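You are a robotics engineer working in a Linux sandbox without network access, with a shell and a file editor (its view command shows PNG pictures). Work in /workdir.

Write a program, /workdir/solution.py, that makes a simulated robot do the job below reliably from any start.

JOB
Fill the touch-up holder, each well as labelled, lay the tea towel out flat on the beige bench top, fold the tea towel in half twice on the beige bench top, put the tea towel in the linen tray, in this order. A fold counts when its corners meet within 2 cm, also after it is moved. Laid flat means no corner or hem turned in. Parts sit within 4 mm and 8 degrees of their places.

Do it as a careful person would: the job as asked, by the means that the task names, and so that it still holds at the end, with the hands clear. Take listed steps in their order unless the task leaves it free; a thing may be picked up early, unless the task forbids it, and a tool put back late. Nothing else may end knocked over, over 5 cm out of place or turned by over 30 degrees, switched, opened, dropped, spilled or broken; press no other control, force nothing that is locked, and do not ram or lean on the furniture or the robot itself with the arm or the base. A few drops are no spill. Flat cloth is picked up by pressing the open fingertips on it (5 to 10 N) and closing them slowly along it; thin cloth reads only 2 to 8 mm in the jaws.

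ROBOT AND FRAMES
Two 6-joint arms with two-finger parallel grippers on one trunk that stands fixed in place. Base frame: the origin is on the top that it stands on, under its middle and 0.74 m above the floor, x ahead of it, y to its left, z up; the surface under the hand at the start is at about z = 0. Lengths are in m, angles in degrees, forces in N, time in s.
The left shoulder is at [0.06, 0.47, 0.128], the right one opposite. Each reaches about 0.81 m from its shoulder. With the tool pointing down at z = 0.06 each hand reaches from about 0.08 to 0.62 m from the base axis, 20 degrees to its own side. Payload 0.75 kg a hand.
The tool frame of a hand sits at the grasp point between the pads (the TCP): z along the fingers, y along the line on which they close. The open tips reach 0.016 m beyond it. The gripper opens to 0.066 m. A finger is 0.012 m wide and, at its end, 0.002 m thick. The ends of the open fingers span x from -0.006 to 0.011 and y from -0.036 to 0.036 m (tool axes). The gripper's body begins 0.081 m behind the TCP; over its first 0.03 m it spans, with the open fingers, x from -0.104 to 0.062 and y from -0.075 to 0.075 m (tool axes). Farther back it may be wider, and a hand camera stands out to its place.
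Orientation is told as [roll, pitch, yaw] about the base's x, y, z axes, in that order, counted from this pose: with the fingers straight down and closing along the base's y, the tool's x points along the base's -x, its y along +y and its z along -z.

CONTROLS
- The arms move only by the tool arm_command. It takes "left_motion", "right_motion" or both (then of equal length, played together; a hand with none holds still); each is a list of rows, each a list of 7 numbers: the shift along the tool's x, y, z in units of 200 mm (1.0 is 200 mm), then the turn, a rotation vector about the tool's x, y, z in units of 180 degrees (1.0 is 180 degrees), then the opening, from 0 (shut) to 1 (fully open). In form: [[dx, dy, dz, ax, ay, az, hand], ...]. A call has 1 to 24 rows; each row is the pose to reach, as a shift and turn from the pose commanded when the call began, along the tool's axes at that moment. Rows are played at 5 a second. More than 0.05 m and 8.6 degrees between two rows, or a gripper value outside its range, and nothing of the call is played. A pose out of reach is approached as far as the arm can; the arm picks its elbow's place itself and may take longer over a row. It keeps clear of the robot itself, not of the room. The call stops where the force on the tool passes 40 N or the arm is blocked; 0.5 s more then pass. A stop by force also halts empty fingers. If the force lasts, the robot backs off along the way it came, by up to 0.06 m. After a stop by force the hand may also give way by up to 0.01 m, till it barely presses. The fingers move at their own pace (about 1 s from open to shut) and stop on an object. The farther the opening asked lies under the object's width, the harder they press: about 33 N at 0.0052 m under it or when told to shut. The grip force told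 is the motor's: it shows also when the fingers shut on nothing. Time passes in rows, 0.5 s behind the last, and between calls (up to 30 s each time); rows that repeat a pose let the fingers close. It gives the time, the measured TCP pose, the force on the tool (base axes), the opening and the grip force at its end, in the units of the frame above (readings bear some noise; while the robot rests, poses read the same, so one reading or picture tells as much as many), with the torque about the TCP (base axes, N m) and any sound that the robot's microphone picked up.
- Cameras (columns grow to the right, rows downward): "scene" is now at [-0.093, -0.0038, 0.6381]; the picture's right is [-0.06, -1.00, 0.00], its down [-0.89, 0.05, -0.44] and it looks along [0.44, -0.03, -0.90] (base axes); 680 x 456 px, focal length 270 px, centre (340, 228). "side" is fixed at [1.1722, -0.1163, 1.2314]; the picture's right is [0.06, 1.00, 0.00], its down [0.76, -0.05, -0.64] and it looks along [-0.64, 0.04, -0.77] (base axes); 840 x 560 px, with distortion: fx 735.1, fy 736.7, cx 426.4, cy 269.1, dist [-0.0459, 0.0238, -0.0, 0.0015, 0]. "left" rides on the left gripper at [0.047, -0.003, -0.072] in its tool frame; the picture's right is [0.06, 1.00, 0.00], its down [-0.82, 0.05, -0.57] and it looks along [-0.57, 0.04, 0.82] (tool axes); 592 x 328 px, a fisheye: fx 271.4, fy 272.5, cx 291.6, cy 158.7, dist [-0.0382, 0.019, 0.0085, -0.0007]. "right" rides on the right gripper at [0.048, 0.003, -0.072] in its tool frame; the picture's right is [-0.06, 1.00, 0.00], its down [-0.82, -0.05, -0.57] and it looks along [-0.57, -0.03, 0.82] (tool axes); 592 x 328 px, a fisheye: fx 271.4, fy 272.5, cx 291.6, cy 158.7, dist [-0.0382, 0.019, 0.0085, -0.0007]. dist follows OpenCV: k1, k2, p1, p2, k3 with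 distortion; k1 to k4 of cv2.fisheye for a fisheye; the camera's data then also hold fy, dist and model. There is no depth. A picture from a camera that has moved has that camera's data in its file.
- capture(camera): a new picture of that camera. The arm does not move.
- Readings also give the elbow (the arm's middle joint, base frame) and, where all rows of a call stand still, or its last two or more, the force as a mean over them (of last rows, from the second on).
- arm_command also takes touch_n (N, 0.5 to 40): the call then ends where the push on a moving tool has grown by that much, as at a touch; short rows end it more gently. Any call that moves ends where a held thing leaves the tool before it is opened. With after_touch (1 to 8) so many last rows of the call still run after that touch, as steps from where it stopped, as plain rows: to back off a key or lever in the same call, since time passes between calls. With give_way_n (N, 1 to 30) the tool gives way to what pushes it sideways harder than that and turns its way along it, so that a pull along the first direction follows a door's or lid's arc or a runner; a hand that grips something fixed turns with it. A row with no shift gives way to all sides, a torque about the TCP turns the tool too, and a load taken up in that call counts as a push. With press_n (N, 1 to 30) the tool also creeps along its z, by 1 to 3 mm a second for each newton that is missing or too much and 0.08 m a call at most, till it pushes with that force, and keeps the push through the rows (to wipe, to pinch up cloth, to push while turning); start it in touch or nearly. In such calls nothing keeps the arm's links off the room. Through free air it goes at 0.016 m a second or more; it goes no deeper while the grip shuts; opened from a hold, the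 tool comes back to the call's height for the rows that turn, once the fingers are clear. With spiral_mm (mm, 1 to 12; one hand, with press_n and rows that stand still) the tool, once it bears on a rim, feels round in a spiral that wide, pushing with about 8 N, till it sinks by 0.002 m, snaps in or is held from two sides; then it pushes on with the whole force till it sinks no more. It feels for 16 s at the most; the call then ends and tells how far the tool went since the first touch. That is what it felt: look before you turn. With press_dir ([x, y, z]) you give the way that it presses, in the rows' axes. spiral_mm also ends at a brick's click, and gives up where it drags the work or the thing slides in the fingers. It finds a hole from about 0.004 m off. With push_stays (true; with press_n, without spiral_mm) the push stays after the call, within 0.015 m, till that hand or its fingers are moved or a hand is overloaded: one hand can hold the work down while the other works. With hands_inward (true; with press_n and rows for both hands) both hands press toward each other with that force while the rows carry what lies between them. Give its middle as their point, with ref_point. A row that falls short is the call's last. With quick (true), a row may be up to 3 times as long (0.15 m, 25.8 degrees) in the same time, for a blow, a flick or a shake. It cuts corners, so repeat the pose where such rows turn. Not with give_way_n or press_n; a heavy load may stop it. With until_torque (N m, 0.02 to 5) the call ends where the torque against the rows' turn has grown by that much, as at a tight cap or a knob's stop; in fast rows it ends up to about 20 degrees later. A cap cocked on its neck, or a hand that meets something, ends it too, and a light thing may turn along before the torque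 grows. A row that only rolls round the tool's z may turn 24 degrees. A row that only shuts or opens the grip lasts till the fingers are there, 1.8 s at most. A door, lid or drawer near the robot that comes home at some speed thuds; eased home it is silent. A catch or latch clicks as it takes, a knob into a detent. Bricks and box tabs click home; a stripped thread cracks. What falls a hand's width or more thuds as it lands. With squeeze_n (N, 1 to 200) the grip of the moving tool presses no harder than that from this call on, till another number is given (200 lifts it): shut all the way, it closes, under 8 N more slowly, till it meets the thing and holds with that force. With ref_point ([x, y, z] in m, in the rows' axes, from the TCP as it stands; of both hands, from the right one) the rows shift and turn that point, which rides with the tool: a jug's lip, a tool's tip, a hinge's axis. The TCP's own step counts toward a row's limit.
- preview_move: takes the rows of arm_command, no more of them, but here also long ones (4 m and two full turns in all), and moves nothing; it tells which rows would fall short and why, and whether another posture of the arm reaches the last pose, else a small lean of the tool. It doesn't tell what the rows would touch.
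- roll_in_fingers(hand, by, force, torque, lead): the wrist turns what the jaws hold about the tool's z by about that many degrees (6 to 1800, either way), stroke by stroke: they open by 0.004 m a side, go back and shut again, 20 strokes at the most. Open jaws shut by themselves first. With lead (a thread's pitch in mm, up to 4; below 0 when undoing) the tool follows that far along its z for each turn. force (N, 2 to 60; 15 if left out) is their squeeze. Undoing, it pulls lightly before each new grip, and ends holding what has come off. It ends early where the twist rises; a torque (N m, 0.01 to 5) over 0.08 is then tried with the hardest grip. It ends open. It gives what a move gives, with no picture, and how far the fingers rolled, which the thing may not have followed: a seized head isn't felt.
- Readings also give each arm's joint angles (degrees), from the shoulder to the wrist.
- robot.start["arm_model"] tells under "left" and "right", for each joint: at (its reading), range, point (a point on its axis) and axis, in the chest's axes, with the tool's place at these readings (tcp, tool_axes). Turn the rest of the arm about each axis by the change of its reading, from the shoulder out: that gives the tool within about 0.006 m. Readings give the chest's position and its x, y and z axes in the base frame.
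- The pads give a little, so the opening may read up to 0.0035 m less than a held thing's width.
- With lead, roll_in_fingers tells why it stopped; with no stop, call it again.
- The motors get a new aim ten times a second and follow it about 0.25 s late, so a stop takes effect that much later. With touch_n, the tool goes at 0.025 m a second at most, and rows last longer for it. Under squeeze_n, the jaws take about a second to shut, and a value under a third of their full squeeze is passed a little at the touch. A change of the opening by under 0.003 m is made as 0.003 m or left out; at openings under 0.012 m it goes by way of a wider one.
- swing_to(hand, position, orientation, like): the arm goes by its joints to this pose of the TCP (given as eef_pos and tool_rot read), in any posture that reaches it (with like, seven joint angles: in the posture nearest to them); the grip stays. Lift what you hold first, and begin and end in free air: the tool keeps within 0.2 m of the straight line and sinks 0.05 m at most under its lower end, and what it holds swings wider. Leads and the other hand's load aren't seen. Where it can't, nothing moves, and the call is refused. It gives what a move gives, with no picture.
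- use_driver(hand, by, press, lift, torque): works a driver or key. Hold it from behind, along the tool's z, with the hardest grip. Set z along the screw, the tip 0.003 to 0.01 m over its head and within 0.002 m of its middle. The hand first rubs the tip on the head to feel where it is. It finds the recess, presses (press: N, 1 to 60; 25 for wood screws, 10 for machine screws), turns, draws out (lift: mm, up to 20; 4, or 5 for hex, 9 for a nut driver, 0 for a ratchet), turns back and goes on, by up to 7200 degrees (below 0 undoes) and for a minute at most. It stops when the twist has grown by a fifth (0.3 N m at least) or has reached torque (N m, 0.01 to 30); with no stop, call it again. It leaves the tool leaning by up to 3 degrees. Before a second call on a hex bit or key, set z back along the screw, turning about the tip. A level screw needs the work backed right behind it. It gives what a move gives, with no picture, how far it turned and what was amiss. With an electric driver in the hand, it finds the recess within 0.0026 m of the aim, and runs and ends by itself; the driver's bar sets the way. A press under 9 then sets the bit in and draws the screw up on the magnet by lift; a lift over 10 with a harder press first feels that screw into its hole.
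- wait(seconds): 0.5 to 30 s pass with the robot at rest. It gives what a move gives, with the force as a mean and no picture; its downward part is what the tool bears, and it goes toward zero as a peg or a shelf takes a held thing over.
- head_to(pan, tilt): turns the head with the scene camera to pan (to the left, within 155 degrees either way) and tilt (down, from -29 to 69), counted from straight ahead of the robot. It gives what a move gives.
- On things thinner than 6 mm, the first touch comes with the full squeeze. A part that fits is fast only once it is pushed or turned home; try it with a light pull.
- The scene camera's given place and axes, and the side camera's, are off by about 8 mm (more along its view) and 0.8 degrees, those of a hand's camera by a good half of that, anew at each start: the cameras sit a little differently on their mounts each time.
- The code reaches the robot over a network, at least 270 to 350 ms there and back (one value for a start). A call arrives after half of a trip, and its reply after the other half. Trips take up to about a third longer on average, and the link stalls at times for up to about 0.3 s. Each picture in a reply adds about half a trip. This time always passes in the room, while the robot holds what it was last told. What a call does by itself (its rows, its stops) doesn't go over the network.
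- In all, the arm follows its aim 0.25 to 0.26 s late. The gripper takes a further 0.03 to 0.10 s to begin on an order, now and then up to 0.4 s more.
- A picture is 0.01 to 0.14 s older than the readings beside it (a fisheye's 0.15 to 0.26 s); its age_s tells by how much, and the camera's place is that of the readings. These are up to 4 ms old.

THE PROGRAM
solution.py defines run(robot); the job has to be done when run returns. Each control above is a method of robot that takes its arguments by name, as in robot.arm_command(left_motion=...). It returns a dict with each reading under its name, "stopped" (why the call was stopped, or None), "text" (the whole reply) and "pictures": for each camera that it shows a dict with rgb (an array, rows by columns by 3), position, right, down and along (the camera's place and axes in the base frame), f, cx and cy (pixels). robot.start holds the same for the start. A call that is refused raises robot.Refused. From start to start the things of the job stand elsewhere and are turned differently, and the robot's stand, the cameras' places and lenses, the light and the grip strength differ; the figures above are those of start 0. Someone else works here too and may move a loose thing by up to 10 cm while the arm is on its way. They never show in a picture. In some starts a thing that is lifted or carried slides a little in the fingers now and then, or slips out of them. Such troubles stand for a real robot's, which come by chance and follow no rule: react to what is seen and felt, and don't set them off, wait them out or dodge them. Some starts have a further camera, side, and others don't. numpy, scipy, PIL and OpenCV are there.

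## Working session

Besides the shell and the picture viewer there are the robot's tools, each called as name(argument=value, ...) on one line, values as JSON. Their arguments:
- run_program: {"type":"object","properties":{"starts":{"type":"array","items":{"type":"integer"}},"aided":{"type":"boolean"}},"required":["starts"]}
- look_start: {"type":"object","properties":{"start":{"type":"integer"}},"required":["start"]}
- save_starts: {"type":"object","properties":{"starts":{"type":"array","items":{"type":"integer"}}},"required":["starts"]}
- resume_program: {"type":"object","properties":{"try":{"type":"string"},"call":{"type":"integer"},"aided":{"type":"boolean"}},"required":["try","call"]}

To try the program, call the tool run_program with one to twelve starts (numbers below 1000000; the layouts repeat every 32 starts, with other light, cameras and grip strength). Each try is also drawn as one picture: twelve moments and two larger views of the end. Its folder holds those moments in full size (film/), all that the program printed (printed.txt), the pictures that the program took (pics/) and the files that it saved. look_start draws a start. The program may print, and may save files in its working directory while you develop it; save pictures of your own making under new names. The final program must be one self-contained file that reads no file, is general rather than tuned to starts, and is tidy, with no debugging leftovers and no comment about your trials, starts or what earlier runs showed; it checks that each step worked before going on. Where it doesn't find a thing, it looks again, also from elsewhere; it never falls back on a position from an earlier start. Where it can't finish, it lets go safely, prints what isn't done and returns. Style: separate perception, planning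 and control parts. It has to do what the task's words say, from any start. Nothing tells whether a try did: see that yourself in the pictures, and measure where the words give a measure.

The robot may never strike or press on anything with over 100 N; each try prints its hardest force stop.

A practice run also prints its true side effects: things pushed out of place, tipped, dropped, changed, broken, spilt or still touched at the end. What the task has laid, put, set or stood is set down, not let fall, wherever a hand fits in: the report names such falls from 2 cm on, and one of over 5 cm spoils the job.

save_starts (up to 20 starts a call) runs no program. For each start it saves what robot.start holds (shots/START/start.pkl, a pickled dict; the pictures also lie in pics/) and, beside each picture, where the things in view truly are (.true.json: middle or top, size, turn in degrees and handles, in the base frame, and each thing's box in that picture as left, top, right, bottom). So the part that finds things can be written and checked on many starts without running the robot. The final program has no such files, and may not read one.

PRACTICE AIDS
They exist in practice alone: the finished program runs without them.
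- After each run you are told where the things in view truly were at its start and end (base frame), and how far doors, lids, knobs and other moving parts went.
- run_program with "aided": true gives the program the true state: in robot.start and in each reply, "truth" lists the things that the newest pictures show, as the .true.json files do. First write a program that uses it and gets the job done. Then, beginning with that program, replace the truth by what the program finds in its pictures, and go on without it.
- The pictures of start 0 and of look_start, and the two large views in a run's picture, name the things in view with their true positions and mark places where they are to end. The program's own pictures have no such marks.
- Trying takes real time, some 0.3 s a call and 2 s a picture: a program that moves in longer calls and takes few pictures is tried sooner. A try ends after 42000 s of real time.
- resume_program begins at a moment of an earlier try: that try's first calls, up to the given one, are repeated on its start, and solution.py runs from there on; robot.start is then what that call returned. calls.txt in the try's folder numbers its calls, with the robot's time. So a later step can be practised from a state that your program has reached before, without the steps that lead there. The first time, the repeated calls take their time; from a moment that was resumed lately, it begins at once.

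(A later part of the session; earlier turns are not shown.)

```bash
cd /workdir && cat src/52_towel.py
```

```text
# ======================================================================================
# The job: keeping the towel and the tray in sight
# ======================================================================================

STRIP_SIZE = np.array([0.440, 0.146])
PACKET_SIZE = np.array([0.220, 0.152])
FOLD_PRESS = 7
LEFTWARD, FORWARD = np.array([0.0, 1.0]), np.array([1.0, 0.0])
def corners(): return np.array(DEV.get('truth', {}).get('tea towel', {}).get('own_corners', np.zeros((4, 3))))  # dev
def tell(name):  # dev
    if 'truth' not in DEV or 'tea towel' not in DEV['truth']: return log(name)  # dev
    c = corners(); D = length(c[:, None] - c) * 1000; t = DEV['truth']['tea towel']  # dev
    log(name, 'TRUE', (c * 1000).round().astype(int).tolist(), '01 %.0f 32 %.0f 03 %.0f 12 %.0f 02 %.0f 13 %.0f' % (D[0, 1], D[3, 2], D[0, 3], D[1, 2], D[0, 2], D[1, 3]), 'open', t['lies_open'], 'top', t['top_z'])  # dev
def off(p): c = corners(); i = length(c[:, :2] - p[:2]).argmin(); return 'corner %d off %s z %.0f' % (i, ((p[:2] - c[i, :2]) * 1000).round(), c[i, 2] * 1000)  # dev
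def side_shot(rig, name):  # dev
    if 'truth' not in DEV or DEV.get('noside'): return  # dev
    try: show(name + '_side', rig.capture('side').rgb[60:500, 130:680])  # dev
    except Trouble: DEV['noside'] = True; rig.capture('scene')  # dev
    tell(name)  # dev


class Watch:
    """Takes the pictures in which the towel and the tray are found."""

    BENCH = Chart((0.0, -0.72), (0.66, 0.52), 0.002)

    def __init__(self, rig, stock, hands):
        self.rig, self.stock, self.hands = rig, stock, hands
        self.tray_error = np.zeros(3)

    def without_holder(self, view):
        block(view, holder_parts(self.stock.holder), margin=4)
        self.stock.hide_seated(view)
        return view

    def survey(self):
        """The towel from the head camera, after noting where the holder and the tray now are."""
        for pan in (0.0, -12.0, 12.0):
            if pan:
                self.rig.call("head_to", pan=pan, tilt=HEAD_TILT_DEGREES)
            view = self.rig.overview(bare_bench=False)
            self.stock.survey(view)
            self.note_tray(view)
            cloth = Cloth(self.without_holder(view), self.BENCH)
            if self.hands.room and cloth.area > 0.01:
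                return cloth
        raise Trouble("the towel or the tray was not found")

    def note_tray(self, view):
        tray = find_tray(view, self.stock.bench)
        if tray is not None:
            self.set_tray(moved(tray, -self.tray_error))

    def set_tray(self, tray):
        self.hands.room = Room(self.stock.arms, self.stock.holder, tray)

    def measure_tray(self, arm):
        """Finds the tray with a hand's camera, which is more exact than the head's."""
        rough = self.hands.room.tray
        view = self.view_from(arm, at(rough.p, TRAY_HEIGHT), heading(rough.R[:, 1]), 0.36)
        tray = find_tray(view, self.stock.bench, rough.p[:2], 0.03)
        if tray is not None:
            log('  tray by hand', ((tray.p - rough.p) * 1000).round(), 'true', DEV.get('truth', {}).get('tray', {}).get('top'), tray.p)  # dev
            self.tray_error = self.tray_error + rough.p - tray.p
            self.set_tray(tray)

    def from_head(self):
        return Cloth(self.without_holder(self.rig.overview(bare_bench=False)), self.BENCH)

    def view_from(self, arm, point, yaw, distance):
        """A picture of a point from above, with the hand at a yaw or half a turn from it."""
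        pose = plan_look(arm.kinematics, self.hands.room, point, yaw, distance)
        if pose is None:
            raise Trouble(f"the {arm.side} hand cannot get a view")
        self.hands.go_to(arm, pose, FULL_GAP)
        return self.view_here(arm)

    def view_here(self, arm):
        return self.without_holder(self.rig.look(arm, bare_bench=False))

    def tip_closely(self, arm, tip, yaw):
        """A tip of the towel as a hand's camera shows it."""
        view = self.view_from(arm, at(tip.p, 0.0), yaw, 0.2)
        cloth = Cloth(view, Chart.around(tip.p, 0.1, 0.001))
        seen = cloth.tip_near(tip.p, -tip.inward, 0.035)
        show('tip_' + arm.side, draw_cloth(cloth, [seen] if seen else [], marks=[tip.p] + list(corners())))  # dev
        if seen is None or seen.angle > 2.9:
            raise Trouble("the towel's corner is not where it was")
        log('  tip', arm.side, seen.p, 'angle %.0f' % np.degrees(seen.angle), off(seen.p), 'head', off(tip.p))  # dev
        return seen

    def corners_of(self, slab):
        """The corners of the open towel, in the slab's order, each as the hand on that side sees it."""
        tips = {}
        for arm, end in zip(self.rig.arms, (1, -1)):
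            inward = -end * slab.along
            view = self.view_from(arm, at(slab.place(end, 0) + 0.05 * inward, 0.0), heading(inward), 0.25)
            for side in (1, -1):
                place = slab.place(end, side)
                cloth = Cloth(view, Chart.around(place, 0.1, 0.001))
                tip = cloth.corner_near(place, unit(inward - side * left_of(slab.along)))
                if tip is None:
                    raise Trouble("a corner of the towel is not where it was")
                tips[end, side] = tip
                show('corner%d%d' % (end, side), draw_cloth(cloth, [tip], marks=corners())); log('  corner', end, side, off(tip.p), 'angle %.0f' % np.degrees(tip.angle))  # dev
        return [tips[shares] for shares in CORNER_SHARES]

    def from_above(self, arm, slab, distance, z):
        """A folded piece in one picture of a hand's camera."""
        view = self.view_from(arm, at(slab.centre, z), heading(left_of(slab.along)), distance)
        dump('above', dict(view=view_state(view), colour=view.colour.astype(np.float16), z=z, slab=tuple(slab), truth=corners()))  # dev
        return Cloth(view, Chart.around(slab.centre, slab.size[0] / 2 + 0.05, 0.001), z)

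    def line_at(self, arm, place, inward):
        """Where the plaid's white line nearest to a place meets the hem under a hovering hand, or None."""
        cloth = Cloth(self.view_here(arm), Chart.around(place, 0.08, 0.0005))
        found = cloth.line_at_hem(place, inward)
        show('line_' + arm.side, draw_cloth(cloth, marks=[place] + ([] if found is None else [found])))  # dev
        log('  line', arm.side, None if found is None else (np.array([(found - place) @ left_of(inward), (found - place) @ inward]) * 1000).round(1))  # dev
        if cloth.distance_to(np.array([place + 0.02 * inward]))[0] > 0.005:
            raise Trouble("the towel is not where it was")
        return found if found is not None and length(found - place) < 0.02 else None

    def fold_line(self, ends):
        """The ends of a fold's line, set square to the weave by the white line that runs a little beside it."""
        inward = unit(ends[::-1] - ends)
        found = [self.line_at(*each) for each in zip(self.rig.arms, ends, inward)]
        if any(end is None for end in found):
            return ends
        aside = left_of(inward[0])
        return found + np.clip((ends - found).mean(axis=0) @ aside, -PLAID_OFFSET, PLAID_OFFSET) * aside


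# ======================================================================================
# The job: laying the towel flat
# ======================================================================================

Pinch = namedtuple("Pinch", "inset gap press")


class Spreading:
    """Opens the crumpled towel and lays it out by a long hem."""

    EAR_PINCHES = [Pinch(0.024, 0.038, 6), Pinch(0.032, 0.050, 7), Pinch(0.042, 0.064, 8)]
    CORNER_PINCHES = [Pinch(0.035, 0.050, 6), Pinch(0.039, 0.058, 7.5), Pinch(0.044, 0.064, 9)]
    DRAG_X = 0.25

    def __init__(self, rig, hands, watch):
        self.rig, self.hands, self.watch = rig, hands, watch
        self.openings = self.lays = self.last_way = 0

    def advance(self, cloth, hems):
        """Lays the towel out anew by the best of these hems while that still helps, or else opens it up."""
        hems = sorted(filter(self.can_take, hems), key=lambda hem: hem.fault + 0.012 * (hem.way == self.last_way))
        log('  hems', [(round(h.fault, 3), h.way, off(h.left.p), off(h.right.p)) for h in hems])  # dev
        if hems and self.lays < (8 if cloth.area > 0.118 else 3):
            self.lays += 1
            for arm, tip in zip(self.rig.arms, (hems[0].left, hems[0].right)):
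                self.take(arm, tip, exactly=True)
            self.lay_out(hems[0].way)
        else:
            self.lays = 0
            self.open_up(cloth)

    # Taking hold

    def pinch_pose(self, arm, tip, pinch, exactly):
        """Exactly: closing along the corner's middle line, which leaves it flat; else across the tip."""
        across, slack = (tip.inward, 30) if exactly else (left_of(tip.inward), 90)
        spot = at(tip.p + pinch.inset * tip.inward, 0.0)
        return plan_pinch(arm.kinematics, self.hands.room, spot, across, pinch.gap, slack,
                          self.hands.hand(self.rig.other(arm)))

    def can_take(self, hem):
        return all(self.pinch_pose(arm, tip, self.CORNER_PINCHES[0], True)
                   for arm, tip in zip(self.rig.arms, (hem.left, hem.right)))

    def take(self, arm, tip, exactly):
        """Pinches the towel at a tip, deeper and harder at each try."""
        hands = self.hands
        for pinch in self.CORNER_PINCHES if exactly else self.EAR_PINCHES:
            pose = self.pinch_pose(arm, tip, pinch, exactly)
            if pose is not None:
                tip = self.watch.tip_closely(arm, tip, yaw_of(pose.R))
                pose = self.pinch_pose(arm, tip, pinch, exactly)
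            if pose is None:
                raise Trouble("the towel's corner is out of reach")
            hands.go_to(arm, moved(pose, HOVER * UP), pinch.gap)
            hands.touch(arm, pose)
            if exactly:
                hands.level(arm, pinch.press)
            hands.shut([arm], pinch.press)
            hands.rise([arm], 0.03)
            log('  TAKE', arm.side, pinch, 'gap', arm.gap, 'lean %.0f' % np.degrees(np.arccos(-pose.R[2, 2])))  # dev
            if arm.gap > EMPTY_GAP:
                return
        raise Trouble("the towel's corner could not be pinched")

    # Opening up

    def open_up(self, cloth):
        """Gets hold of two opposite corners, then of the two ends of a long hem, and lays the towel out."""
        arm, tip = self.first_tip(cloth)
        self.take(arm, tip, exactly=False)
        for _ in range(3):
            other = self.rig.other(arm)
            self.take(other, self.trail(arm), exactly=False)
            if self.stretch() > 0.44:
                break
            self.drop_end(arm)
            arm = other
        else:
            raise Trouble("no two opposite corners of the towel were found")
        self.lay_diagonal()
        self.hands.let_go([self.rig.right])
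        self.hands.park(self.rig.right)
        cloth = self.watch.from_head()
        held = self.rig.left.tip[:2]
        tips = [tip for tip in cloth.tips() if 0.29 < length(tip.p - held) < 0.45 and tip.p[0] > held[0] + 0.09]
        show('diagonal', draw_cloth(cloth, cloth.tips())); tell('diagonal'); log([(off(t.p), round(length(t.p - held), 3)) for t in cloth.tips()])  # dev
        if not tips:
            raise Trouble("the towel's third corner does not show")
        self.take(self.rig.right, max(tips, key=lambda tip: length(tip.p - held) + tip.p[0]), exactly=True)
        self.lay_out(1)

    def first_tip(self, cloth):
        """A hand and a tip that sticks out of the heap toward the robot; another one each time."""
        middle = cloth.points.mean(axis=0)
        options = []
        for tip in sorted(cloth.tips(), key=lambda tip: 0.3 * tip.p[0] - length(tip.p - middle)):
            arms = sorted(self.rig.arms, key=lambda arm: length(tip.p - arm.kinematics.shoulder[:2]))
            options += itertools.islice(((arm, tip) for arm in arms
                                         if self.pinch_pose(arm, tip, self.EAR_PINCHES[0], False)), 1)
        if not options:
            raise Trouble("no corner of the towel is within reach")
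        self.openings += 1
        return options[(self.openings - 1) // 2 % len(options)]

    def trail(self, arm):
        """Lets the towel hang from a hand and drags it to that side; returns the lowest corner, which trails."""
        hands, side = self.hands, -arm.kinematics.mirror
        lane = hands.room.lane if arm is self.rig.left else max(hands.room.lane, -0.07)
        top = np.array([self.DRAG_X, lane - 0.04 * side, 0.54])
        turned = wrap(np.pi / 2 - yaw_of(arm.aim.R), np.pi)
        rising = [top * share + at(arm.tip, 0.0) * (1 - share) + height * UP
                  for share, height in ((0.0, 0.10), (0.5, 0.06), (1.0, 0.0))]
        hands.carry({arm: holding_route(hands.hand(arm), rising, turned)}, speed=0.18, rest=6)
        hang = hanging_length(self.watch.from_head(), arm.tip)
        log('  hang %.3f' % hang, 'true %.3f' % (arm.tip[2] - corners()[:, 2].min()), arm.tip); side_shot(self.rig, 'hang')  # dev
        course = [(self.DRAG_X, lane + side * aside, max(hang - drop, 0.07))
                  for aside, drop in ((-0.08, -0.02), (0.04, 0.09), (0.24, 0.28))]
        hands.carry({arm: holding_route(hands.hand(arm), course)}, speed=0.12, rest=2)
        cloth, away = self.watch.from_head(), -side * LEFTWARD
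        tip = cloth.tip_near(cloth.points[(cloth.points @ away).argmax()], away) if cloth.area else None
        show('trail', draw_cloth(cloth, [tip] if tip else [])); side_shot(self.rig, 'trail')  # dev
        if tip is None:
            raise Trouble("the towel's trailing corner does not show")
        return tip

    def stretch(self):
        """Raises both hands and draws the cloth between them taut; returns its length."""
        hands, (left, right) = self.hands, self.rig.arms
        half = min(length(left.tip - right.tip), 0.38) / 2
        routes = []
        for arm, side in ((left, 1), (right, -1)):
            goal = np.array([0.36, hands.room.lane + side * half, 0.34])
            on_the_way = arm.tip + [0.4, 0.4, 0.5] * (goal - arm.tip)
            routes.append(holding_route(hands.hand(arm), [on_the_way, goal], wrap(np.pi / 2 - yaw_of(arm.aim.R), np.pi)))
        hands.carry_pair(routes, speed=0.15, rest=2)
        span = hands.pull_taut(0.005, 0.465)
        side_shot(self.rig, 'taut')  # dev
        return span

    def drop_end(self, arm):
        """One of the two raised hands lets go and makes way."""
        self.rig.grip([arm], 0.05, rows=4)
        self.rig.move(arm, moved(arm.aim, at(-0.07 * arm.kinematics.mirror * LEFTWARD, 0.03)), speed=0.08)
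        self.hands.park(arm)

    def lay_diagonal(self):
        """Lays the stretched diagonal down near the robot, with the two free corners beyond it."""
        hands = self.hands
        hands.carry_pair(pair_routes(hands.both(), [(0.49, hands.room.lane, 0.29)]), speed=0.12, rest=3)
        hands.lay(dict(zip(self.rig.arms, plan_lay(hands.room, hands.both(), 0.165, 0.24))))

    # Laying out

    def lay_out(self, way):
        """Lifts the held hem till the towel hangs free, and lays it down toward +x (way 1) or -x (way -1)."""
        hands, self.last_way = self.hands, way
        hands.carry_pair(plan_hem_lift(hands.room, hands.both(), way), speed=0.15, rest=2)
        hands.pull_taut(0.005, 0.42, ease=0.006)
        side_shot(self.rig, 'hem')  # dev
        routes = plan_lay(hands.room, hands.both(), 0.475 if way > 0 else 0.14, 0.262)
        hands.lay(dict(zip(self.rig.arms, routes)))
        side_shot(self.rig, 'laid')  # dev
        hands.let_go(self.rig.arms)


# ======================================================================================
# The job: folding the towel and putting it in the tray
# ======================================================================================

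class Folding:
    """Folds by lifting the fold's line, so that the two halves hang together, and laying them down."""

    def __init__(self, rig, hands, watch):
        self.rig, self.hands, self.watch = rig, hands, watch

    def plan(self, fold, *ends):
        return plan_fold([arm.kinematics for arm in self.rig.arms], self.hands.room, fold, np.array(ends))

    def smooth_hem(self, hem):
        """Draws a long hem taut between two fingertips, which takes the creases out of its corners."""
        routes = [plan_stroke(arm.kinematics, self.hands.room, tip, unit(tip.p - other.p))
                  for arm, tip, other in zip(self.rig.arms, (hem.left, hem.right), (hem.right, hem.left))]
        if all(routes):
            self.hands.slide(dict(zip(self.rig.arms, routes)), 4)
        tell('smoothed')  # dev

    def pinch_line(self, fold, plan):
        """Pinches both ends of a fold's line at once, so that the halves slide up to it squarely."""
        hands, arms = self.hands, self.rig.arms
        for arm, pose in zip(arms, plan.pinches):
            hands.go_to(arm, moved(pose, HOVER * UP), fold.gap)
        found = self.watch.fold_line(plan.ends)
        c = corners()[:, :2]; log('  true ends', [min([(((c[i] + c[j]) / 2 - e) * 1000).round(1) for i, j in [(0, 1), (3, 2), (0, 3), (1, 2)]], key=length) for e in found])  # dev
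        for arm, pose, shift in zip(arms, plan.pinches, at(found - plan.ends, 0.0)):
            hands.touch_exactly(arm, moved(pose, shift))
            hands.level(arm, FOLD_PRESS)
        hands.shut(arms, FOLD_PRESS)
        pinched = {arm: arm.pose for arm in arms}
        log('  SHUT', [arm.gap for arm in arms]); side_shot(self.rig, 'pinched')  # dev
        hands.rise(arms, HOVER)
        log('  gaps', [arm.gap for arm in arms], [arm.tip[2] for arm in arms])  # dev
        for arm, least_gap in zip(arms[::-1], fold.least_gaps[::-1]):
            if arm.gap < least_gap:
                self.pinch_again(arm, pinched[arm], least_gap)
        return pinched

    def pinch_again(self, arm, pose, least_gap):
        """Takes the ridge that the other hand holds up, deeper at each try."""
        hands = self.hands
        for gap, press in ((0.034, 3), (0.046, 6), (0.058, 9)):
            self.rig.grip([arm], gap, rows=2)
            hands.touch(arm, pose)
            if press > 3:
                hands.level(arm, press)
            hands.shut([arm], press)
            hands.rise([arm], HOVER)
            log('  AGAIN', arm.side, gap, press, arm.gap); side_shot(self.rig, 'again')  # dev
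            if arm.gap > least_gap:
                return
        raise Trouble("the fold's line was not pinched")

    def fold(self, fold, plan):
        hands, arms = self.hands, self.rig.arms
        pinched = self.pinch_line(fold, plan)
        middle = np.mean([tip_of(pose)[:2] for pose in pinched.values()], axis=0)
        base = Pose(at(middle, plan.base.p[2]), plan.base.R)
        holds = {arm: relative(base, pose) for arm, pose in pinched.items()}
        hands.carry({arm: [compose(frame, hold) for frame in plan.lift] for arm, hold in holds.items()}, 0.1, rest=3)
        hands.pull_taut(0.003, length(plan.ends[0] - plan.ends[1]) + 0.01)
        side_shot(self.rig, 'fold_hang'); log('   tips', [a.tip for a in arms], 'from left tip', (length(corners() - arms[0].tip) * 1000).round())  # dev
        holds = {arm: relative(plan.lift[-1], arm.aim) for arm in arms}
        hands.lay({arm: [compose(frame, hold) for frame in plan.lay] for arm, hold in holds.items()})
        side_shot(self.rig, 'fold_down')  # dev
        for arm in arms:
            hands.slip_off(arm, 0.03 * at(unit((arm.tip - self.rig.other(arm).tip)[:2]), 0.0))

    def turn_strip(self, slab):
        """Slides the once-folded towel to where the second fold is made."""
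        now, goal = slab.facing(LEFTWARD - FORWARD).pose(), place_for_second_fold(self.hands.room)
        contacts = {self.rig.left: np.array([0.15, 0.03]), self.rig.right: np.array([-0.16, -0.03])}
        self.hands.slide({arm: plan_slide(arm.kinematics, now, goal, contact) for arm, contact in contacts.items()}, 2)

    def inspect_strip(self, rough):
        """The once-folded towel's outline if its halves lie on each other, or else None."""
        cloth = self.watch.from_above(self.rig.left, rough, 0.28, 0.005)
        if cloth.area < 0.02:
            return None
        slab = cloth.slab().facing(FORWARD)
        show('strip', draw_cloth(cloth, slab=slab, marks=corners())); tell('strip'); log('  size', (slab.size * 1000).round(), 'shortfall %.0f' % (slab.shortfall * 1000), 'turn %.1f' % np.degrees(wrap(heading(slab.along), np.pi)), slab.centre)  # dev
        if DEV.get('lenient'): return slab  # dev
        return slab if (np.abs(slab.size - STRIP_SIZE) < 0.012).all() else None

    def inspect_packet(self, rough, z):
        """The twice-folded towel's outline if its layers lie on each other, or else None."""
        cloth = self.watch.from_above(self.rig.right, rough, 0.30, z + 0.008)
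        if cloth.area < 0.01:
            return None
        slab = cloth.slab().facing(FORWARD)
        show('packet', draw_cloth(cloth, slab=slab, marks=corners())); tell('packet'); log('  size', (slab.size * 1000).round(), 'shortfall %.0f' % (slab.shortfall * 1000), 'turn %.1f' % np.degrees(heading(slab.along)), slab.centre)  # dev
        if DEV.get('lenient'): return slab  # dev
        return slab if (np.abs(slab.size - PACKET_SIZE) < 0.02).all() else None

    def put_in_tray(self, slab):
        """Scoops the packet up by its fold and lays it in the tray, or first slides it to where that can be done."""
        hands, arm = self.hands, self.rig.right
        outward = -slab.along
        scoop = plan_scoop(arm.kinematics, hands.room, slab.place(-1, 0) + 0.005 * left_of(slab.along), outward)
        if scoop is None:
            goal = flat_pose((0.27 + PACKET_SIZE[0] / 2, hands.room.lane - 0.06), heading(slab.along))
            hands.slide({arm: plan_slide(arm.kinematics, slab.pose(), goal, np.zeros(2))}, 3)
            return
        self.watch.measure_tray(arm)
        hands.scoop(arm, scoop)
        log('  scooped', arm.gap)  # dev
        if arm.gap < 0.003:
            hands.slip_off(arm)
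            raise Trouble("the folded towel was not taken by all its layers")
        hold = hands.hand(arm)._replace(pose=arm.pose)
        hands.carry({arm: in_steps([arm.aim] + plan_carry(hold, hands.room.tray, outward)[0])}, 0.1, rest=3)
        side_shot(self.rig, 'carry')  # dev
        self.watch.note_tray(self.rig.overview(bare_bench=False))
        _, beyond, lay = plan_carry(hold, hands.room.tray, outward)
        hands.carry({arm: in_steps([arm.aim, beyond])}, 0.12, rest=4)
        hands.lay({arm: lay})
        side_shot(self.rig, 'in_tray')  # dev
        hands.slip_off(arm)


# ======================================================================================
# The job as a whole
# ======================================================================================

TOWEL_STEPS = ["laying the towel flat and folding it", "folding the towel again", "putting the towel in the tray"]


class TowelJob:
    """Looks how far the towel has got, takes the next step, and starts over if the folds are spoilt."""

    STEPS = 30

    def __init__(self, rig, stock):
        self.rig, self.hands = rig, ClothHands(rig)
        self.watch = Watch(rig, stock, self.hands)
        self.spreading = Spreading(rig, self.hands, self.watch)
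        self.folding = Folding(rig, self.hands, self.watch)
        self.folds = 0

    def run(self):
        for _ in range(self.STEPS):
            if DEV['t'] > DEV.get('cap', 1e9) + 300 * self.folds: raise Trouble('cap')  # dev
            try:
                done = self.step(self.watch.survey())
                self.hands.park(*self.rig.arms)
                if done:
                    return
            except Trouble as trouble:
                log('TROUBLE', trouble); side_shot(self.rig, 'trouble')  # dev
                self.withdraw()
        raise Trouble("no tries are left")

    def undone(self):
        return TOWEL_STEPS[self.folds:]

    def withdraw(self):
        """Lets go of the towel and takes the hands to the sides."""
        if self.hands.room:
            with contextlib.suppress(Trouble):
                self.hands.give_up_hold()
            with contextlib.suppress(Trouble):
                self.hands.park(*self.rig.arms)

    def step(self, cloth):
        """Takes one step; true if the job is found done."""
        slab = cloth.slab()
        show('survey', draw_cloth(cloth, cloth.tips(), slab)); tell('STEP folds %d' % self.folds); log('  head size', (slab.size * 1000).round(), 'shortfall %.0f' % (slab.shortfall * 1000), 'area %.3f' % cloth.area, slab.centre, 'lane %.3f' % self.hands.room.lane)  # dev
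        if (np.abs(slab.size - [TOWEL_SIZE, STRIP_SIZE, PACKET_SIZE][self.folds]) > 0.035).any():
            self.folds = 0
            self.spreading.advance(cloth, long_hems(cloth))
        elif self.folds == 0:
            self.fold_if_flat(cloth, slab)
        elif self.folds == 1:
            self.fold_again(slab)
        else:
            return self.stow(slab)
        return False

    def fold_if_flat(self, cloth, rough):
        if rough.shortfall > 0.045 or abs(rough.along[1]) < 0.9:
            return self.spreading.advance(cloth, long_hems(cloth))
        near_left, near_right, far_right, far_left = tips = self.watch.corners_of(rough.facing(LEFTWARD))
        tell('inspect')  # dev
        if lies_flat(tips) and length(far_left.p - far_right.p) < length(near_left.p - near_right.p) + 0.008:
            self.folding.smooth_hem(hem_between(far_left, far_right, rough.centre))
            near_left, near_right, far_right, far_left = tips = self.watch.corners_of(rough.facing(LEFTWARD))
            tell('inspect')  # dev
        ends = (near_left.p + far_left.p) / 2, (near_right.p + far_right.p) / 2
        plan = self.folding.plan(FIRST_FOLD, *ends) if lies_flat(tips) else None
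        if plan is None:
            self.hands.park(*self.rig.arms)
            self.spreading.advance(cloth, [hem_between(near_left, near_right, rough.centre),
                                           hem_between(far_left, far_right, rough.centre)])
        else:
            self.folding.fold(FIRST_FOLD, plan)
            self.folds = 1

    def fold_again(self, rough):
        if abs(rough.along[0]) < 0.97:
            return self.folding.turn_strip(rough)
        slab = self.folding.inspect_strip(rough)
        plan = slab and self.folding.plan(SECOND_FOLD, slab.place(0, 1), slab.place(0, -1))
        if slab is None:
            self.folds = 0
        elif plan is None:
            self.folding.turn_strip(slab)
        else:
            self.folding.fold(SECOND_FOLD, plan)
            self.folds = 2

    def stow(self, rough):
        in_tray = self.hands.room.in_tray(rough.centre)
        slab = self.folding.inspect_packet(rough, TRAY_FLOOR * in_tray)
        if slab is None or (in_tray and not self.hands.room.in_tray(slab.corners()).all()):
            self.folds = 0
        elif in_tray:
            return True
        else:
            self.folding.put_in_tray(slab)
        return False


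def run(robot):
    rig, stage = Rig(robot), None
    try:
        stage = Filling(rig, *set_up(rig))
        dump('cal', dict(arms=[(a.kinematics.joint_errors, tuple(a.mount)) for a in rig.arms], head_mount=tuple(rig.head_mount), holder=tuple(stage.stock.holder), bench=stage.stock.bench))  # dev
        stage.run()
        log('FILLED')  # dev
        stage = TowelJob(rig, stage.stock)
        stage.run()
        log('DONE'); side_shot(rig, 'end')  # dev
        print("Done: the holder is filled, and the towel lies folded twice in the tray.")
    except Trouble as trouble:
        if stage:
            stage.withdraw()
        undone = stage.undone() if stage else ["filling the holder"] + TOWEL_STEPS
        print(f"Stopped, as {trouble}. Not done: {', '.join(undone)}.")
```

run_program(starts=[7,3,20,9,10,8], aided=true)

```text
start 7: the program ran to its end; ended at 1262 s after 680 calls; force stops 0; side effects: none; picture: runs/073_start7/film.png
truly, at the start (base frame, m): cleaner bottle middle [0.293, 0.388, 0.053], turned -68.0 degrees; swab tube middle [0.102, 0.235, 0.043], turned 93.0 degrees; cavity paint pot middle [0.083, 0.155, 0.03], turned -70.0 degrees; primer pot middle [0.203, 0.013, 0.03], turned -70.0 degrees; thinner bottle middle [0.215, 0.396, 0.04], turned -59.0 degrees; polish jar middle [0.25, 0.205, 0.028], turned 74.0 degrees; grease pot middle [0.235, 0.128, 0.028], turned 59.0 degrees; brush tube middle [0.244, 0.271, 0.043], turned 21.0 degrees; sanding paste pot middle [0.325, 0.039, 0.028], turned -9.0 degrees; tea towel middle [0.472, -0.051, 0.021], its own corners [[0.459, -0.111, 0.001], [0.346, -0.127, 0.012], [0.517, 0.038, 0.001], [0.585, -0.092, 0.008]], 26% lying open; beige bench top top [0.26, -0.07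, 0.0], turned 90.0 degrees; tray top [0.41, -0.465, 0.004], turned 90.0 degrees; touch-up holder middle [0.475, 0.27, 0.016], turned 90.0 degrees; linen tray middle [0.41, -0.465, 0.015], turned 90.0 degrees
truly, at the end (base frame, m): cleaner bottle middle [0.408, 0.211, 0.059], turned -95.0 degrees; swab tube middle [0.409, 0.27, 0.049], turned 142.0 degrees; cavity paint pot middle [0.408, 0.331, 0.036], turned -6.0 degrees; primer pot middle [0.47, 0.21, 0.036], turned -30.0 degrees; thinner bottle middle [0.469, 0.27, 0.046], turned -80.0 degrees; polish jar middle [0.47, 0.329, 0.034], turned 104.0 degrees; grease pot middle [0.53, 0.21, 0.034], turned 93.0 degrees; brush tube middle [0.529, 0.27, 0.049], turned 46.0 degrees; sanding paste pot middle [0.531, 0.33, 0.034], turned 37.0 degrees; tea towel middle [0.239, -0.209, 0.019], its own corners [[0.222, -0.323, 0.001], [0.282, -0.336, 0.029], [0.251, -0.094, 0.001], [0.215, -0.126, 0.006]], 28% lying open; beige bench top top [0.26, -0.07, 0.0], turned 90.0 degrees; tray top [0.41, -0.465, 0.004], turned 90.0 degrees; linen tray middle [0.41, -0.465, 0.015], turned 90.0 degrees; steel parts dish middle [0.12, 0.76, 0.191], turned 90.0 degrees; touch-up holder middle [0.475, 0.27, 0.016], turned 90.0 degrees
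Stopped, as cap. Not done: laying the towel flat and folding it, folding the towel again, putting the towel in the tray.

start 3: the program ran to its end; ended at 889 s after 508 calls; force stops 0; side effects: none; picture: runs/073_start3/film.png
truly, at the start (base frame, m): cleaner bottle middle [0.02, 0.119, 0.053], turned 103.0 degrees; swab tube middle [0.246, 0.178, 0.043], turned -152.0 degrees; cavity paint pot middle [0.138, 0.194, 0.03], turned 89.0 degrees; primer pot middle [0.128, 0.013, 0.03], turned 33.0 degrees; thinner bottle middle [0.149, 0.367, 0.04], turned -27.0 degrees; polish jar middle [0.267, 0.046, 0.028], turned 110.0 degrees; grease pot middle [0.061, 0.225, 0.028], turned 131.0 degrees; brush tube middle [0.097, 0.32, 0.043], turned -17.0 degrees; sanding paste pot middle [0.368, 0.143, 0.028], turned -160.0 degrees; tea towel middle [0.422, -0.061, 0.026], its own corners [[0.414, -0.081, 0.001], [0.311, -0.14, 0.027], [0.391, 0.006, 0.001], [0.54, -0.034, 0.001]], 20% lying open; beige bench top top [0.21, -0.07, 0.0], turned 90.0 degrees; tray top [0.36, -0.465, 0.004], turned 90.0 degrees; touch-up holder middle [0.425, 0.27, 0.016], turned 90.0 degrees
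truly, at the end (base frame, m): cleaner bottle middle [0.358, 0.211, 0.059], turned 108.0 degrees; swab tube middle [0.359, 0.27, 0.049], turned -129.0 degrees; cavity paint pot middle [0.36, 0.329, 0.036], turned 139.0 degrees; primer pot middle [0.42, 0.21, 0.036], turned 78.0 degrees; thinner bottle middle [0.421, 0.269, 0.046], turned -113.0 degrees; polish jar middle [0.421, 0.33, 0.034], turned 148.0 degrees; grease pot middle [0.48, 0.21, 0.034], turned -172.0 degrees; brush tube middle [0.48, 0.27, 0.049], turned 32.0 degrees; sanding paste pot middle [0.482, 0.33, 0.034], turned -132.0 degrees; tea towel middle [0.354, -0.451, 0.007], its own corners [[0.452, -0.385, 0.01], [0.466, -0.391, 0.008], [0.458, -0.375, 0.007], [0.455, -0.374, 0.005]], 28% lying open; beige bench top top [0.21, -0.07, 0.0], turned 90.0 degrees; tray top [0.36, -0.465, 0.004], turned 90.0 degrees; linen tray middle [0.36, -0.465, 0.015], turned 90.0 degrees; touch-up holder middle [0.425, 0.27, 0.016], turned 90.0 degrees
Done: the holder is filled, and the towel lies folded twice in the tray.

start 20: the program ran to its end; ended at 1334 s after 705 calls; force stops 0; side effects: none; picture: runs/073_start20/film.png
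truly, at the start (base frame, m): cleaner bottle middle [0.229, 0.176, 0.053], turned 149.0 degrees; swab tube middle [0.251, 0.392, 0.043], turned 112.0 degrees; cavity paint pot middle [0.315, 0.199, 0.03], turned 28.0 degrees; primer pot middle [0.125, 0.118, 0.03], turned -12.0 degrees; thinner bottle middle [0.325, 0.02, 0.04], turned 84.0 degrees; polish jar middle [0.235, 0.292, 0.028], turned -87.0 degrees; grease pot middle [0.252, 0.096, 0.028], turned -82.0 degrees; brush tube middle [0.162, 0.262, 0.043], turned -3.0 degrees; sanding paste pot middle [0.224, -0.067, 0.028], turned -47.0 degrees; tea towel middle [0.412, -0.126, 0.024], its own corners [[0.411, -0.147, 0.001], [0.327, -0.228, 0.012], [0.433, -0.075, 0.001], [0.529, -0.139, 0.001]], 22% lying open; beige bench top top [0.26, -0.12, 0.0], turned 90.0 degrees; tray top [0.41, -0.515, 0.004], turned 90.0 degrees; touch-up holder middle [0.475, 0.22, 0.016], turned 90.0 degrees; linen tray middle [0.41, -0.515, 0.015], turned 90.0 degrees
truly, at the end (base frame, m): cleaner bottle middle [0.408, 0.16, 0.059], turned 158.0 degrees; swab tube middle [0.408, 0.22, 0.049], turned 99.0 degrees; cavity paint pot middle [0.41, 0.28, 0.036], turned 36.0 degrees; primer pot middle [0.469, 0.161, 0.036], turned 30.0 degrees; thinner bottle middle [0.469, 0.221, 0.046], turned 93.0 degrees; polish jar middle [0.469, 0.281, 0.034], turned -76.0 degrees; grease pot middle [0.53, 0.16, 0.034], turned -84.0 degrees; brush tube middle [0.532, 0.22, 0.049], turned 32.0 degrees; sanding paste pot middle [0.532, 0.28, 0.034], turned 4.0 degrees; tea towel middle [0.361, 0.016, 0.023], its own corners [[0.41, -0.019, 0.001], [0.378, 0.031, 0.001], [0.358, 0.069, 0.034], [0.343, 0.058, 0.063]], 17% lying open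; beige bench top top [0.26, -0.12, 0.0], turned 90.0 degrees; tray top [0.41, -0.515, 0.004], turned 90.0 degrees; linen tray middle [0.41, -0.515, 0.015], turned 90.0 degrees; steel parts dish middle [0.12, 0.71, 0.191], turned 90.0 degrees; touch-up holder middle [0.475, 0.22, 0.016], turned 90.0 degrees; cross-head screwdriver middle [0.04, 0.852, 0.184], turned -175.0 degrees
Stopped, as cap. Not done: laying the towel flat and folding it, folding the towel again, putting the towel in the tray.

start 9: the program ran to its end; ended at 1203 s after 667 calls; force stops 0; side effects: none; picture: runs/073_start9/film.png
truly, at the start (base frame, m): cleaner bottle middle [0.091, 0.073, 0.053], turned 141.0 degrees; swab tube middle [0.074, 0.334, 0.043], turned 128.0 degrees; cavity paint pot middle [0.425, 0.112, 0.03], turned -153.0 degrees; primer pot middle [0.296, -0.014, 0.03], turned -115.0 degrees; thinner bottle middle [0.224, 0.413, 0.04], turned 46.0 degrees; polish jar middle [0.047, 0.162, 0.028], turned 143.0 degrees; grease pot middle [0.152, 0.224, 0.028], turned 68.0 degrees; brush tube middle [0.258, 0.205, 0.043], turned 160.0 degrees; sanding paste pot middle [0.225, 0.356, 0.028], turned 80.0 degrees; tea towel middle [0.454, -0.046, 0.021], its own corners [[0.408, -0.074, 0.001], [0.323, -0.093, 0.008], [0.502, 0.013, 0.001], [0.548, -0.118, 0.001]], 24% lying open; beige bench top top [0.26, -0.07, 0.0], turned 90.0 degrees; tray top [0.41, -0.465, 0.004], turned 90.0 degrees; touch-up holder middle [0.475, 0.27, 0.016], turned 90.0 degrees; linen tray middle [0.41, -0.465, 0.015], turned 90.0 degrees
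truly, at the end (base frame, m): cleaner bottle middle [0.409, 0.21, 0.059], turned -171.0 degrees; swab tube middle [0.409, 0.27, 0.049], turned -177.0 degrees; cavity paint pot middle [0.409, 0.33, 0.036], turned -122.0 degrees; primer pot middle [0.472, 0.209, 0.036], turned -20.0 degrees; thinner bottle middle [0.47, 0.269, 0.046], turned 3.0 degrees; polish jar middle [0.472, 0.329, 0.034], turned -144.0 degrees; grease pot middle [0.531, 0.21, 0.034], turned 119.0 degrees; brush tube middle [0.531, 0.27, 0.049], turned -171.0 degrees; sanding paste pot middle [0.534, 0.329, 0.034], turned 107.0 degrees; tea towel middle [0.369, -0.122, 0.003], its own corners [[0.25, -0.348, 0.019], [0.497, -0.286, 0.001], [0.482, 0.115, 0.009], [0.211, 0.068, 0.001]], 90% lying open; beige bench top top [0.26, -0.07, 0.0], turned 90.0 degrees; tray top [0.41, -0.465, 0.004], turned 90.0 degrees; linen tray middle [0.41, -0.465, 0.015], turned 90.0 degrees; touch-up holder middle [0.476, 0.27, 0.016], turned 90.0 degrees
Stopped, as cap. Not done: laying the towel flat and folding it, folding the towel again, putting the towel in the tray.

start 10: the program ran to its end; ended at 1261 s after 714 calls; force stops 0; side effects: none; picture: runs/073_start10/film.png
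truly, at the start (base frame, m): cleaner bottle middle [0.312, 0.227, 0.053], turned 70.0 degrees; swab tube middle [0.367, 0.12, 0.043], turned 129.0 degrees; cavity paint pot middle [0.275, 0.372, 0.03], turned 27.0 degrees; primer pot middle [0.265, 0.078, 0.03], turned -104.0 degrees; thinner bottle middle [0.168, 0.205, 0.04], turned -105.0 degrees; polish jar middle [0.095, 0.173, 0.028], turned 10.0 degrees; grease pot middle [0.292, 0.158, 0.028], turned 115.0 degrees; brush tube middle [0.245, 0.245, 0.043], turned 54.0 degrees; sanding paste pot middle [0.127, 0.322, 0.028], turned 132.0 degrees; tea towel middle [0.447, -0.029, 0.022], its own corners [[0.426, -0.07, 0.001], [0.315, -0.083, 0.014], [0.471, 0.035, 0.001], [0.556, -0.083, 0.002]], 24% lying open; beige bench top top [0.26, -0.07, 0.0], turned 90.0 degrees; tray top [0.41, -0.465, 0.004], turned 90.0 degrees; touch-up holder middle [0.475, 0.27, 0.016], turned 90.0 degrees
truly, at the end (base frame, m): cleaner bottle middle [0.41, 0.21, 0.059], turned 68.0 degrees; swab tube middle [0.408, 0.271, 0.049], turned 148.0 degrees; cavity paint pot middle [0.408, 0.331, 0.036], turned 31.0 degrees; primer pot middle [0.471, 0.21, 0.036], turned -73.0 degrees; thinner bottle middle [0.469, 0.269, 0.046], turned -82.0 degrees; polish jar middle [0.471, 0.329, 0.034], turned 85.0 degrees; grease pot middle [0.532, 0.209, 0.034], turned 149.0 degrees; brush tube middle [0.531, 0.269, 0.049], turned 80.0 degrees; sanding paste pot middle [0.53, 0.331, 0.034], turned -178.0 degrees; tea towel middle [0.271, -0.035, 0.015], its own corners [[0.215, 0.14, 0.006], [0.314, -0.006, 0.002], [0.222, 0.03, 0.001], [0.2, -0.08, 0.001]], 24% lying open; beige bench top top [0.26, -0.07, 0.0], turned 90.0 degrees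; tray top [0.41, -0.465, 0.004], turned 90.0 degrees; linen tray middle [0.41, -0.465, 0.015], turned 90.0 degrees; steel parts dish middle [0.12, 0.76, 0.191], turned 90.0 degrees; touch-up holder middle [0.475, 0.27, 0.016], turned 90.0 degrees
Stopped, as cap. Not done: laying the towel flat and folding it, folding the towel again, putting the towel in the tray.

start 8: the program ran to its end; ended at 1387 s after 737 calls; force stops 0; side effects: none; picture: runs/073_start8/film.png
truly, at the start (base frame, m): cleaner bottle middle [0.243, 0.323, 0.053], turned -36.0 degrees; swab tube middle [0.128, 0.139, 0.043], turned 99.0 degrees; cavity paint pot middle [0.117, 0.065, 0.03], turned 96.0 degrees; primer pot middle [0.285, 0.392, 0.03], turned -152.0 degrees; thinner bottle middle [0.264, 0.249, 0.04], turned -107.0 degrees; polish jar middle [0.044, 0.3, 0.028], turned -55.0 degrees; grease pot middle [0.206, 0.132, 0.028], turned 176.0 degrees; brush tube middle [0.19, 0.264, 0.043], turned -178.0 degrees; sanding paste pot middle [0.122, 0.195, 0.028], turned 120.0 degrees; tea towel middle [0.323, -0.058, 0.024], its own corners [[0.309, -0.084, 0.001], [0.191, -0.098, 0.014], [0.359, 0.021, 0.001], [0.413, -0.126, 0.001]], 21% lying open; beige bench top top [0.21, -0.12, 0.0], turned 90.0 degrees; tray top [0.36, -0.515, 0.004], turned 90.0 degrees; touch-up holder middle [0.425, 0.22, 0.016], turned 90.0 degrees
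truly, at the end (base frame, m): cleaner bottle middle [0.359, 0.161, 0.059], turned -43.0 degrees; swab tube middle [0.359, 0.22, 0.049], turned 137.0 degrees; cavity paint pot middle [0.359, 0.279, 0.036], turned 117.0 degrees; primer pot middle [0.422, 0.159, 0.036], turned 155.0 degrees; thinner bottle middle [0.419, 0.219, 0.046], turned -124.0 degrees; polish jar middle [0.422, 0.279, 0.034], turned 12.0 degrees; grease pot middle [0.481, 0.16, 0.034], turned -162.0 degrees; brush tube middle [0.482, 0.219, 0.049], turned -131.0 degrees; sanding paste pot middle [0.482, 0.279, 0.034], turned 173.0 degrees; tea towel middle [0.214, 0.024, 0.011], its own corners [[0.33, -0.117, 0.002], [0.067, -0.036, 0.001], [0.373, 0.022, 0.001], [0.17, 0.155, 0.013]], 41% lying open; beige bench top top [0.21, -0.12, 0.0], turned 90.0 degrees; tray top [0.36, -0.515, 0.004], turned 90.0 degrees; linen tray middle [0.36, -0.515, 0.015], turned 90.0 degrees; steel parts dish middle [0.07, 0.71, 0.191], turned 90.0 degrees; touch-up holder middle [0.426, 0.219, 0.016], turned 90.0 degrees
Stopped, as cap. Not done: laying the towel flat and folding it, folding the towel again, putting the towel in the tray.
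```

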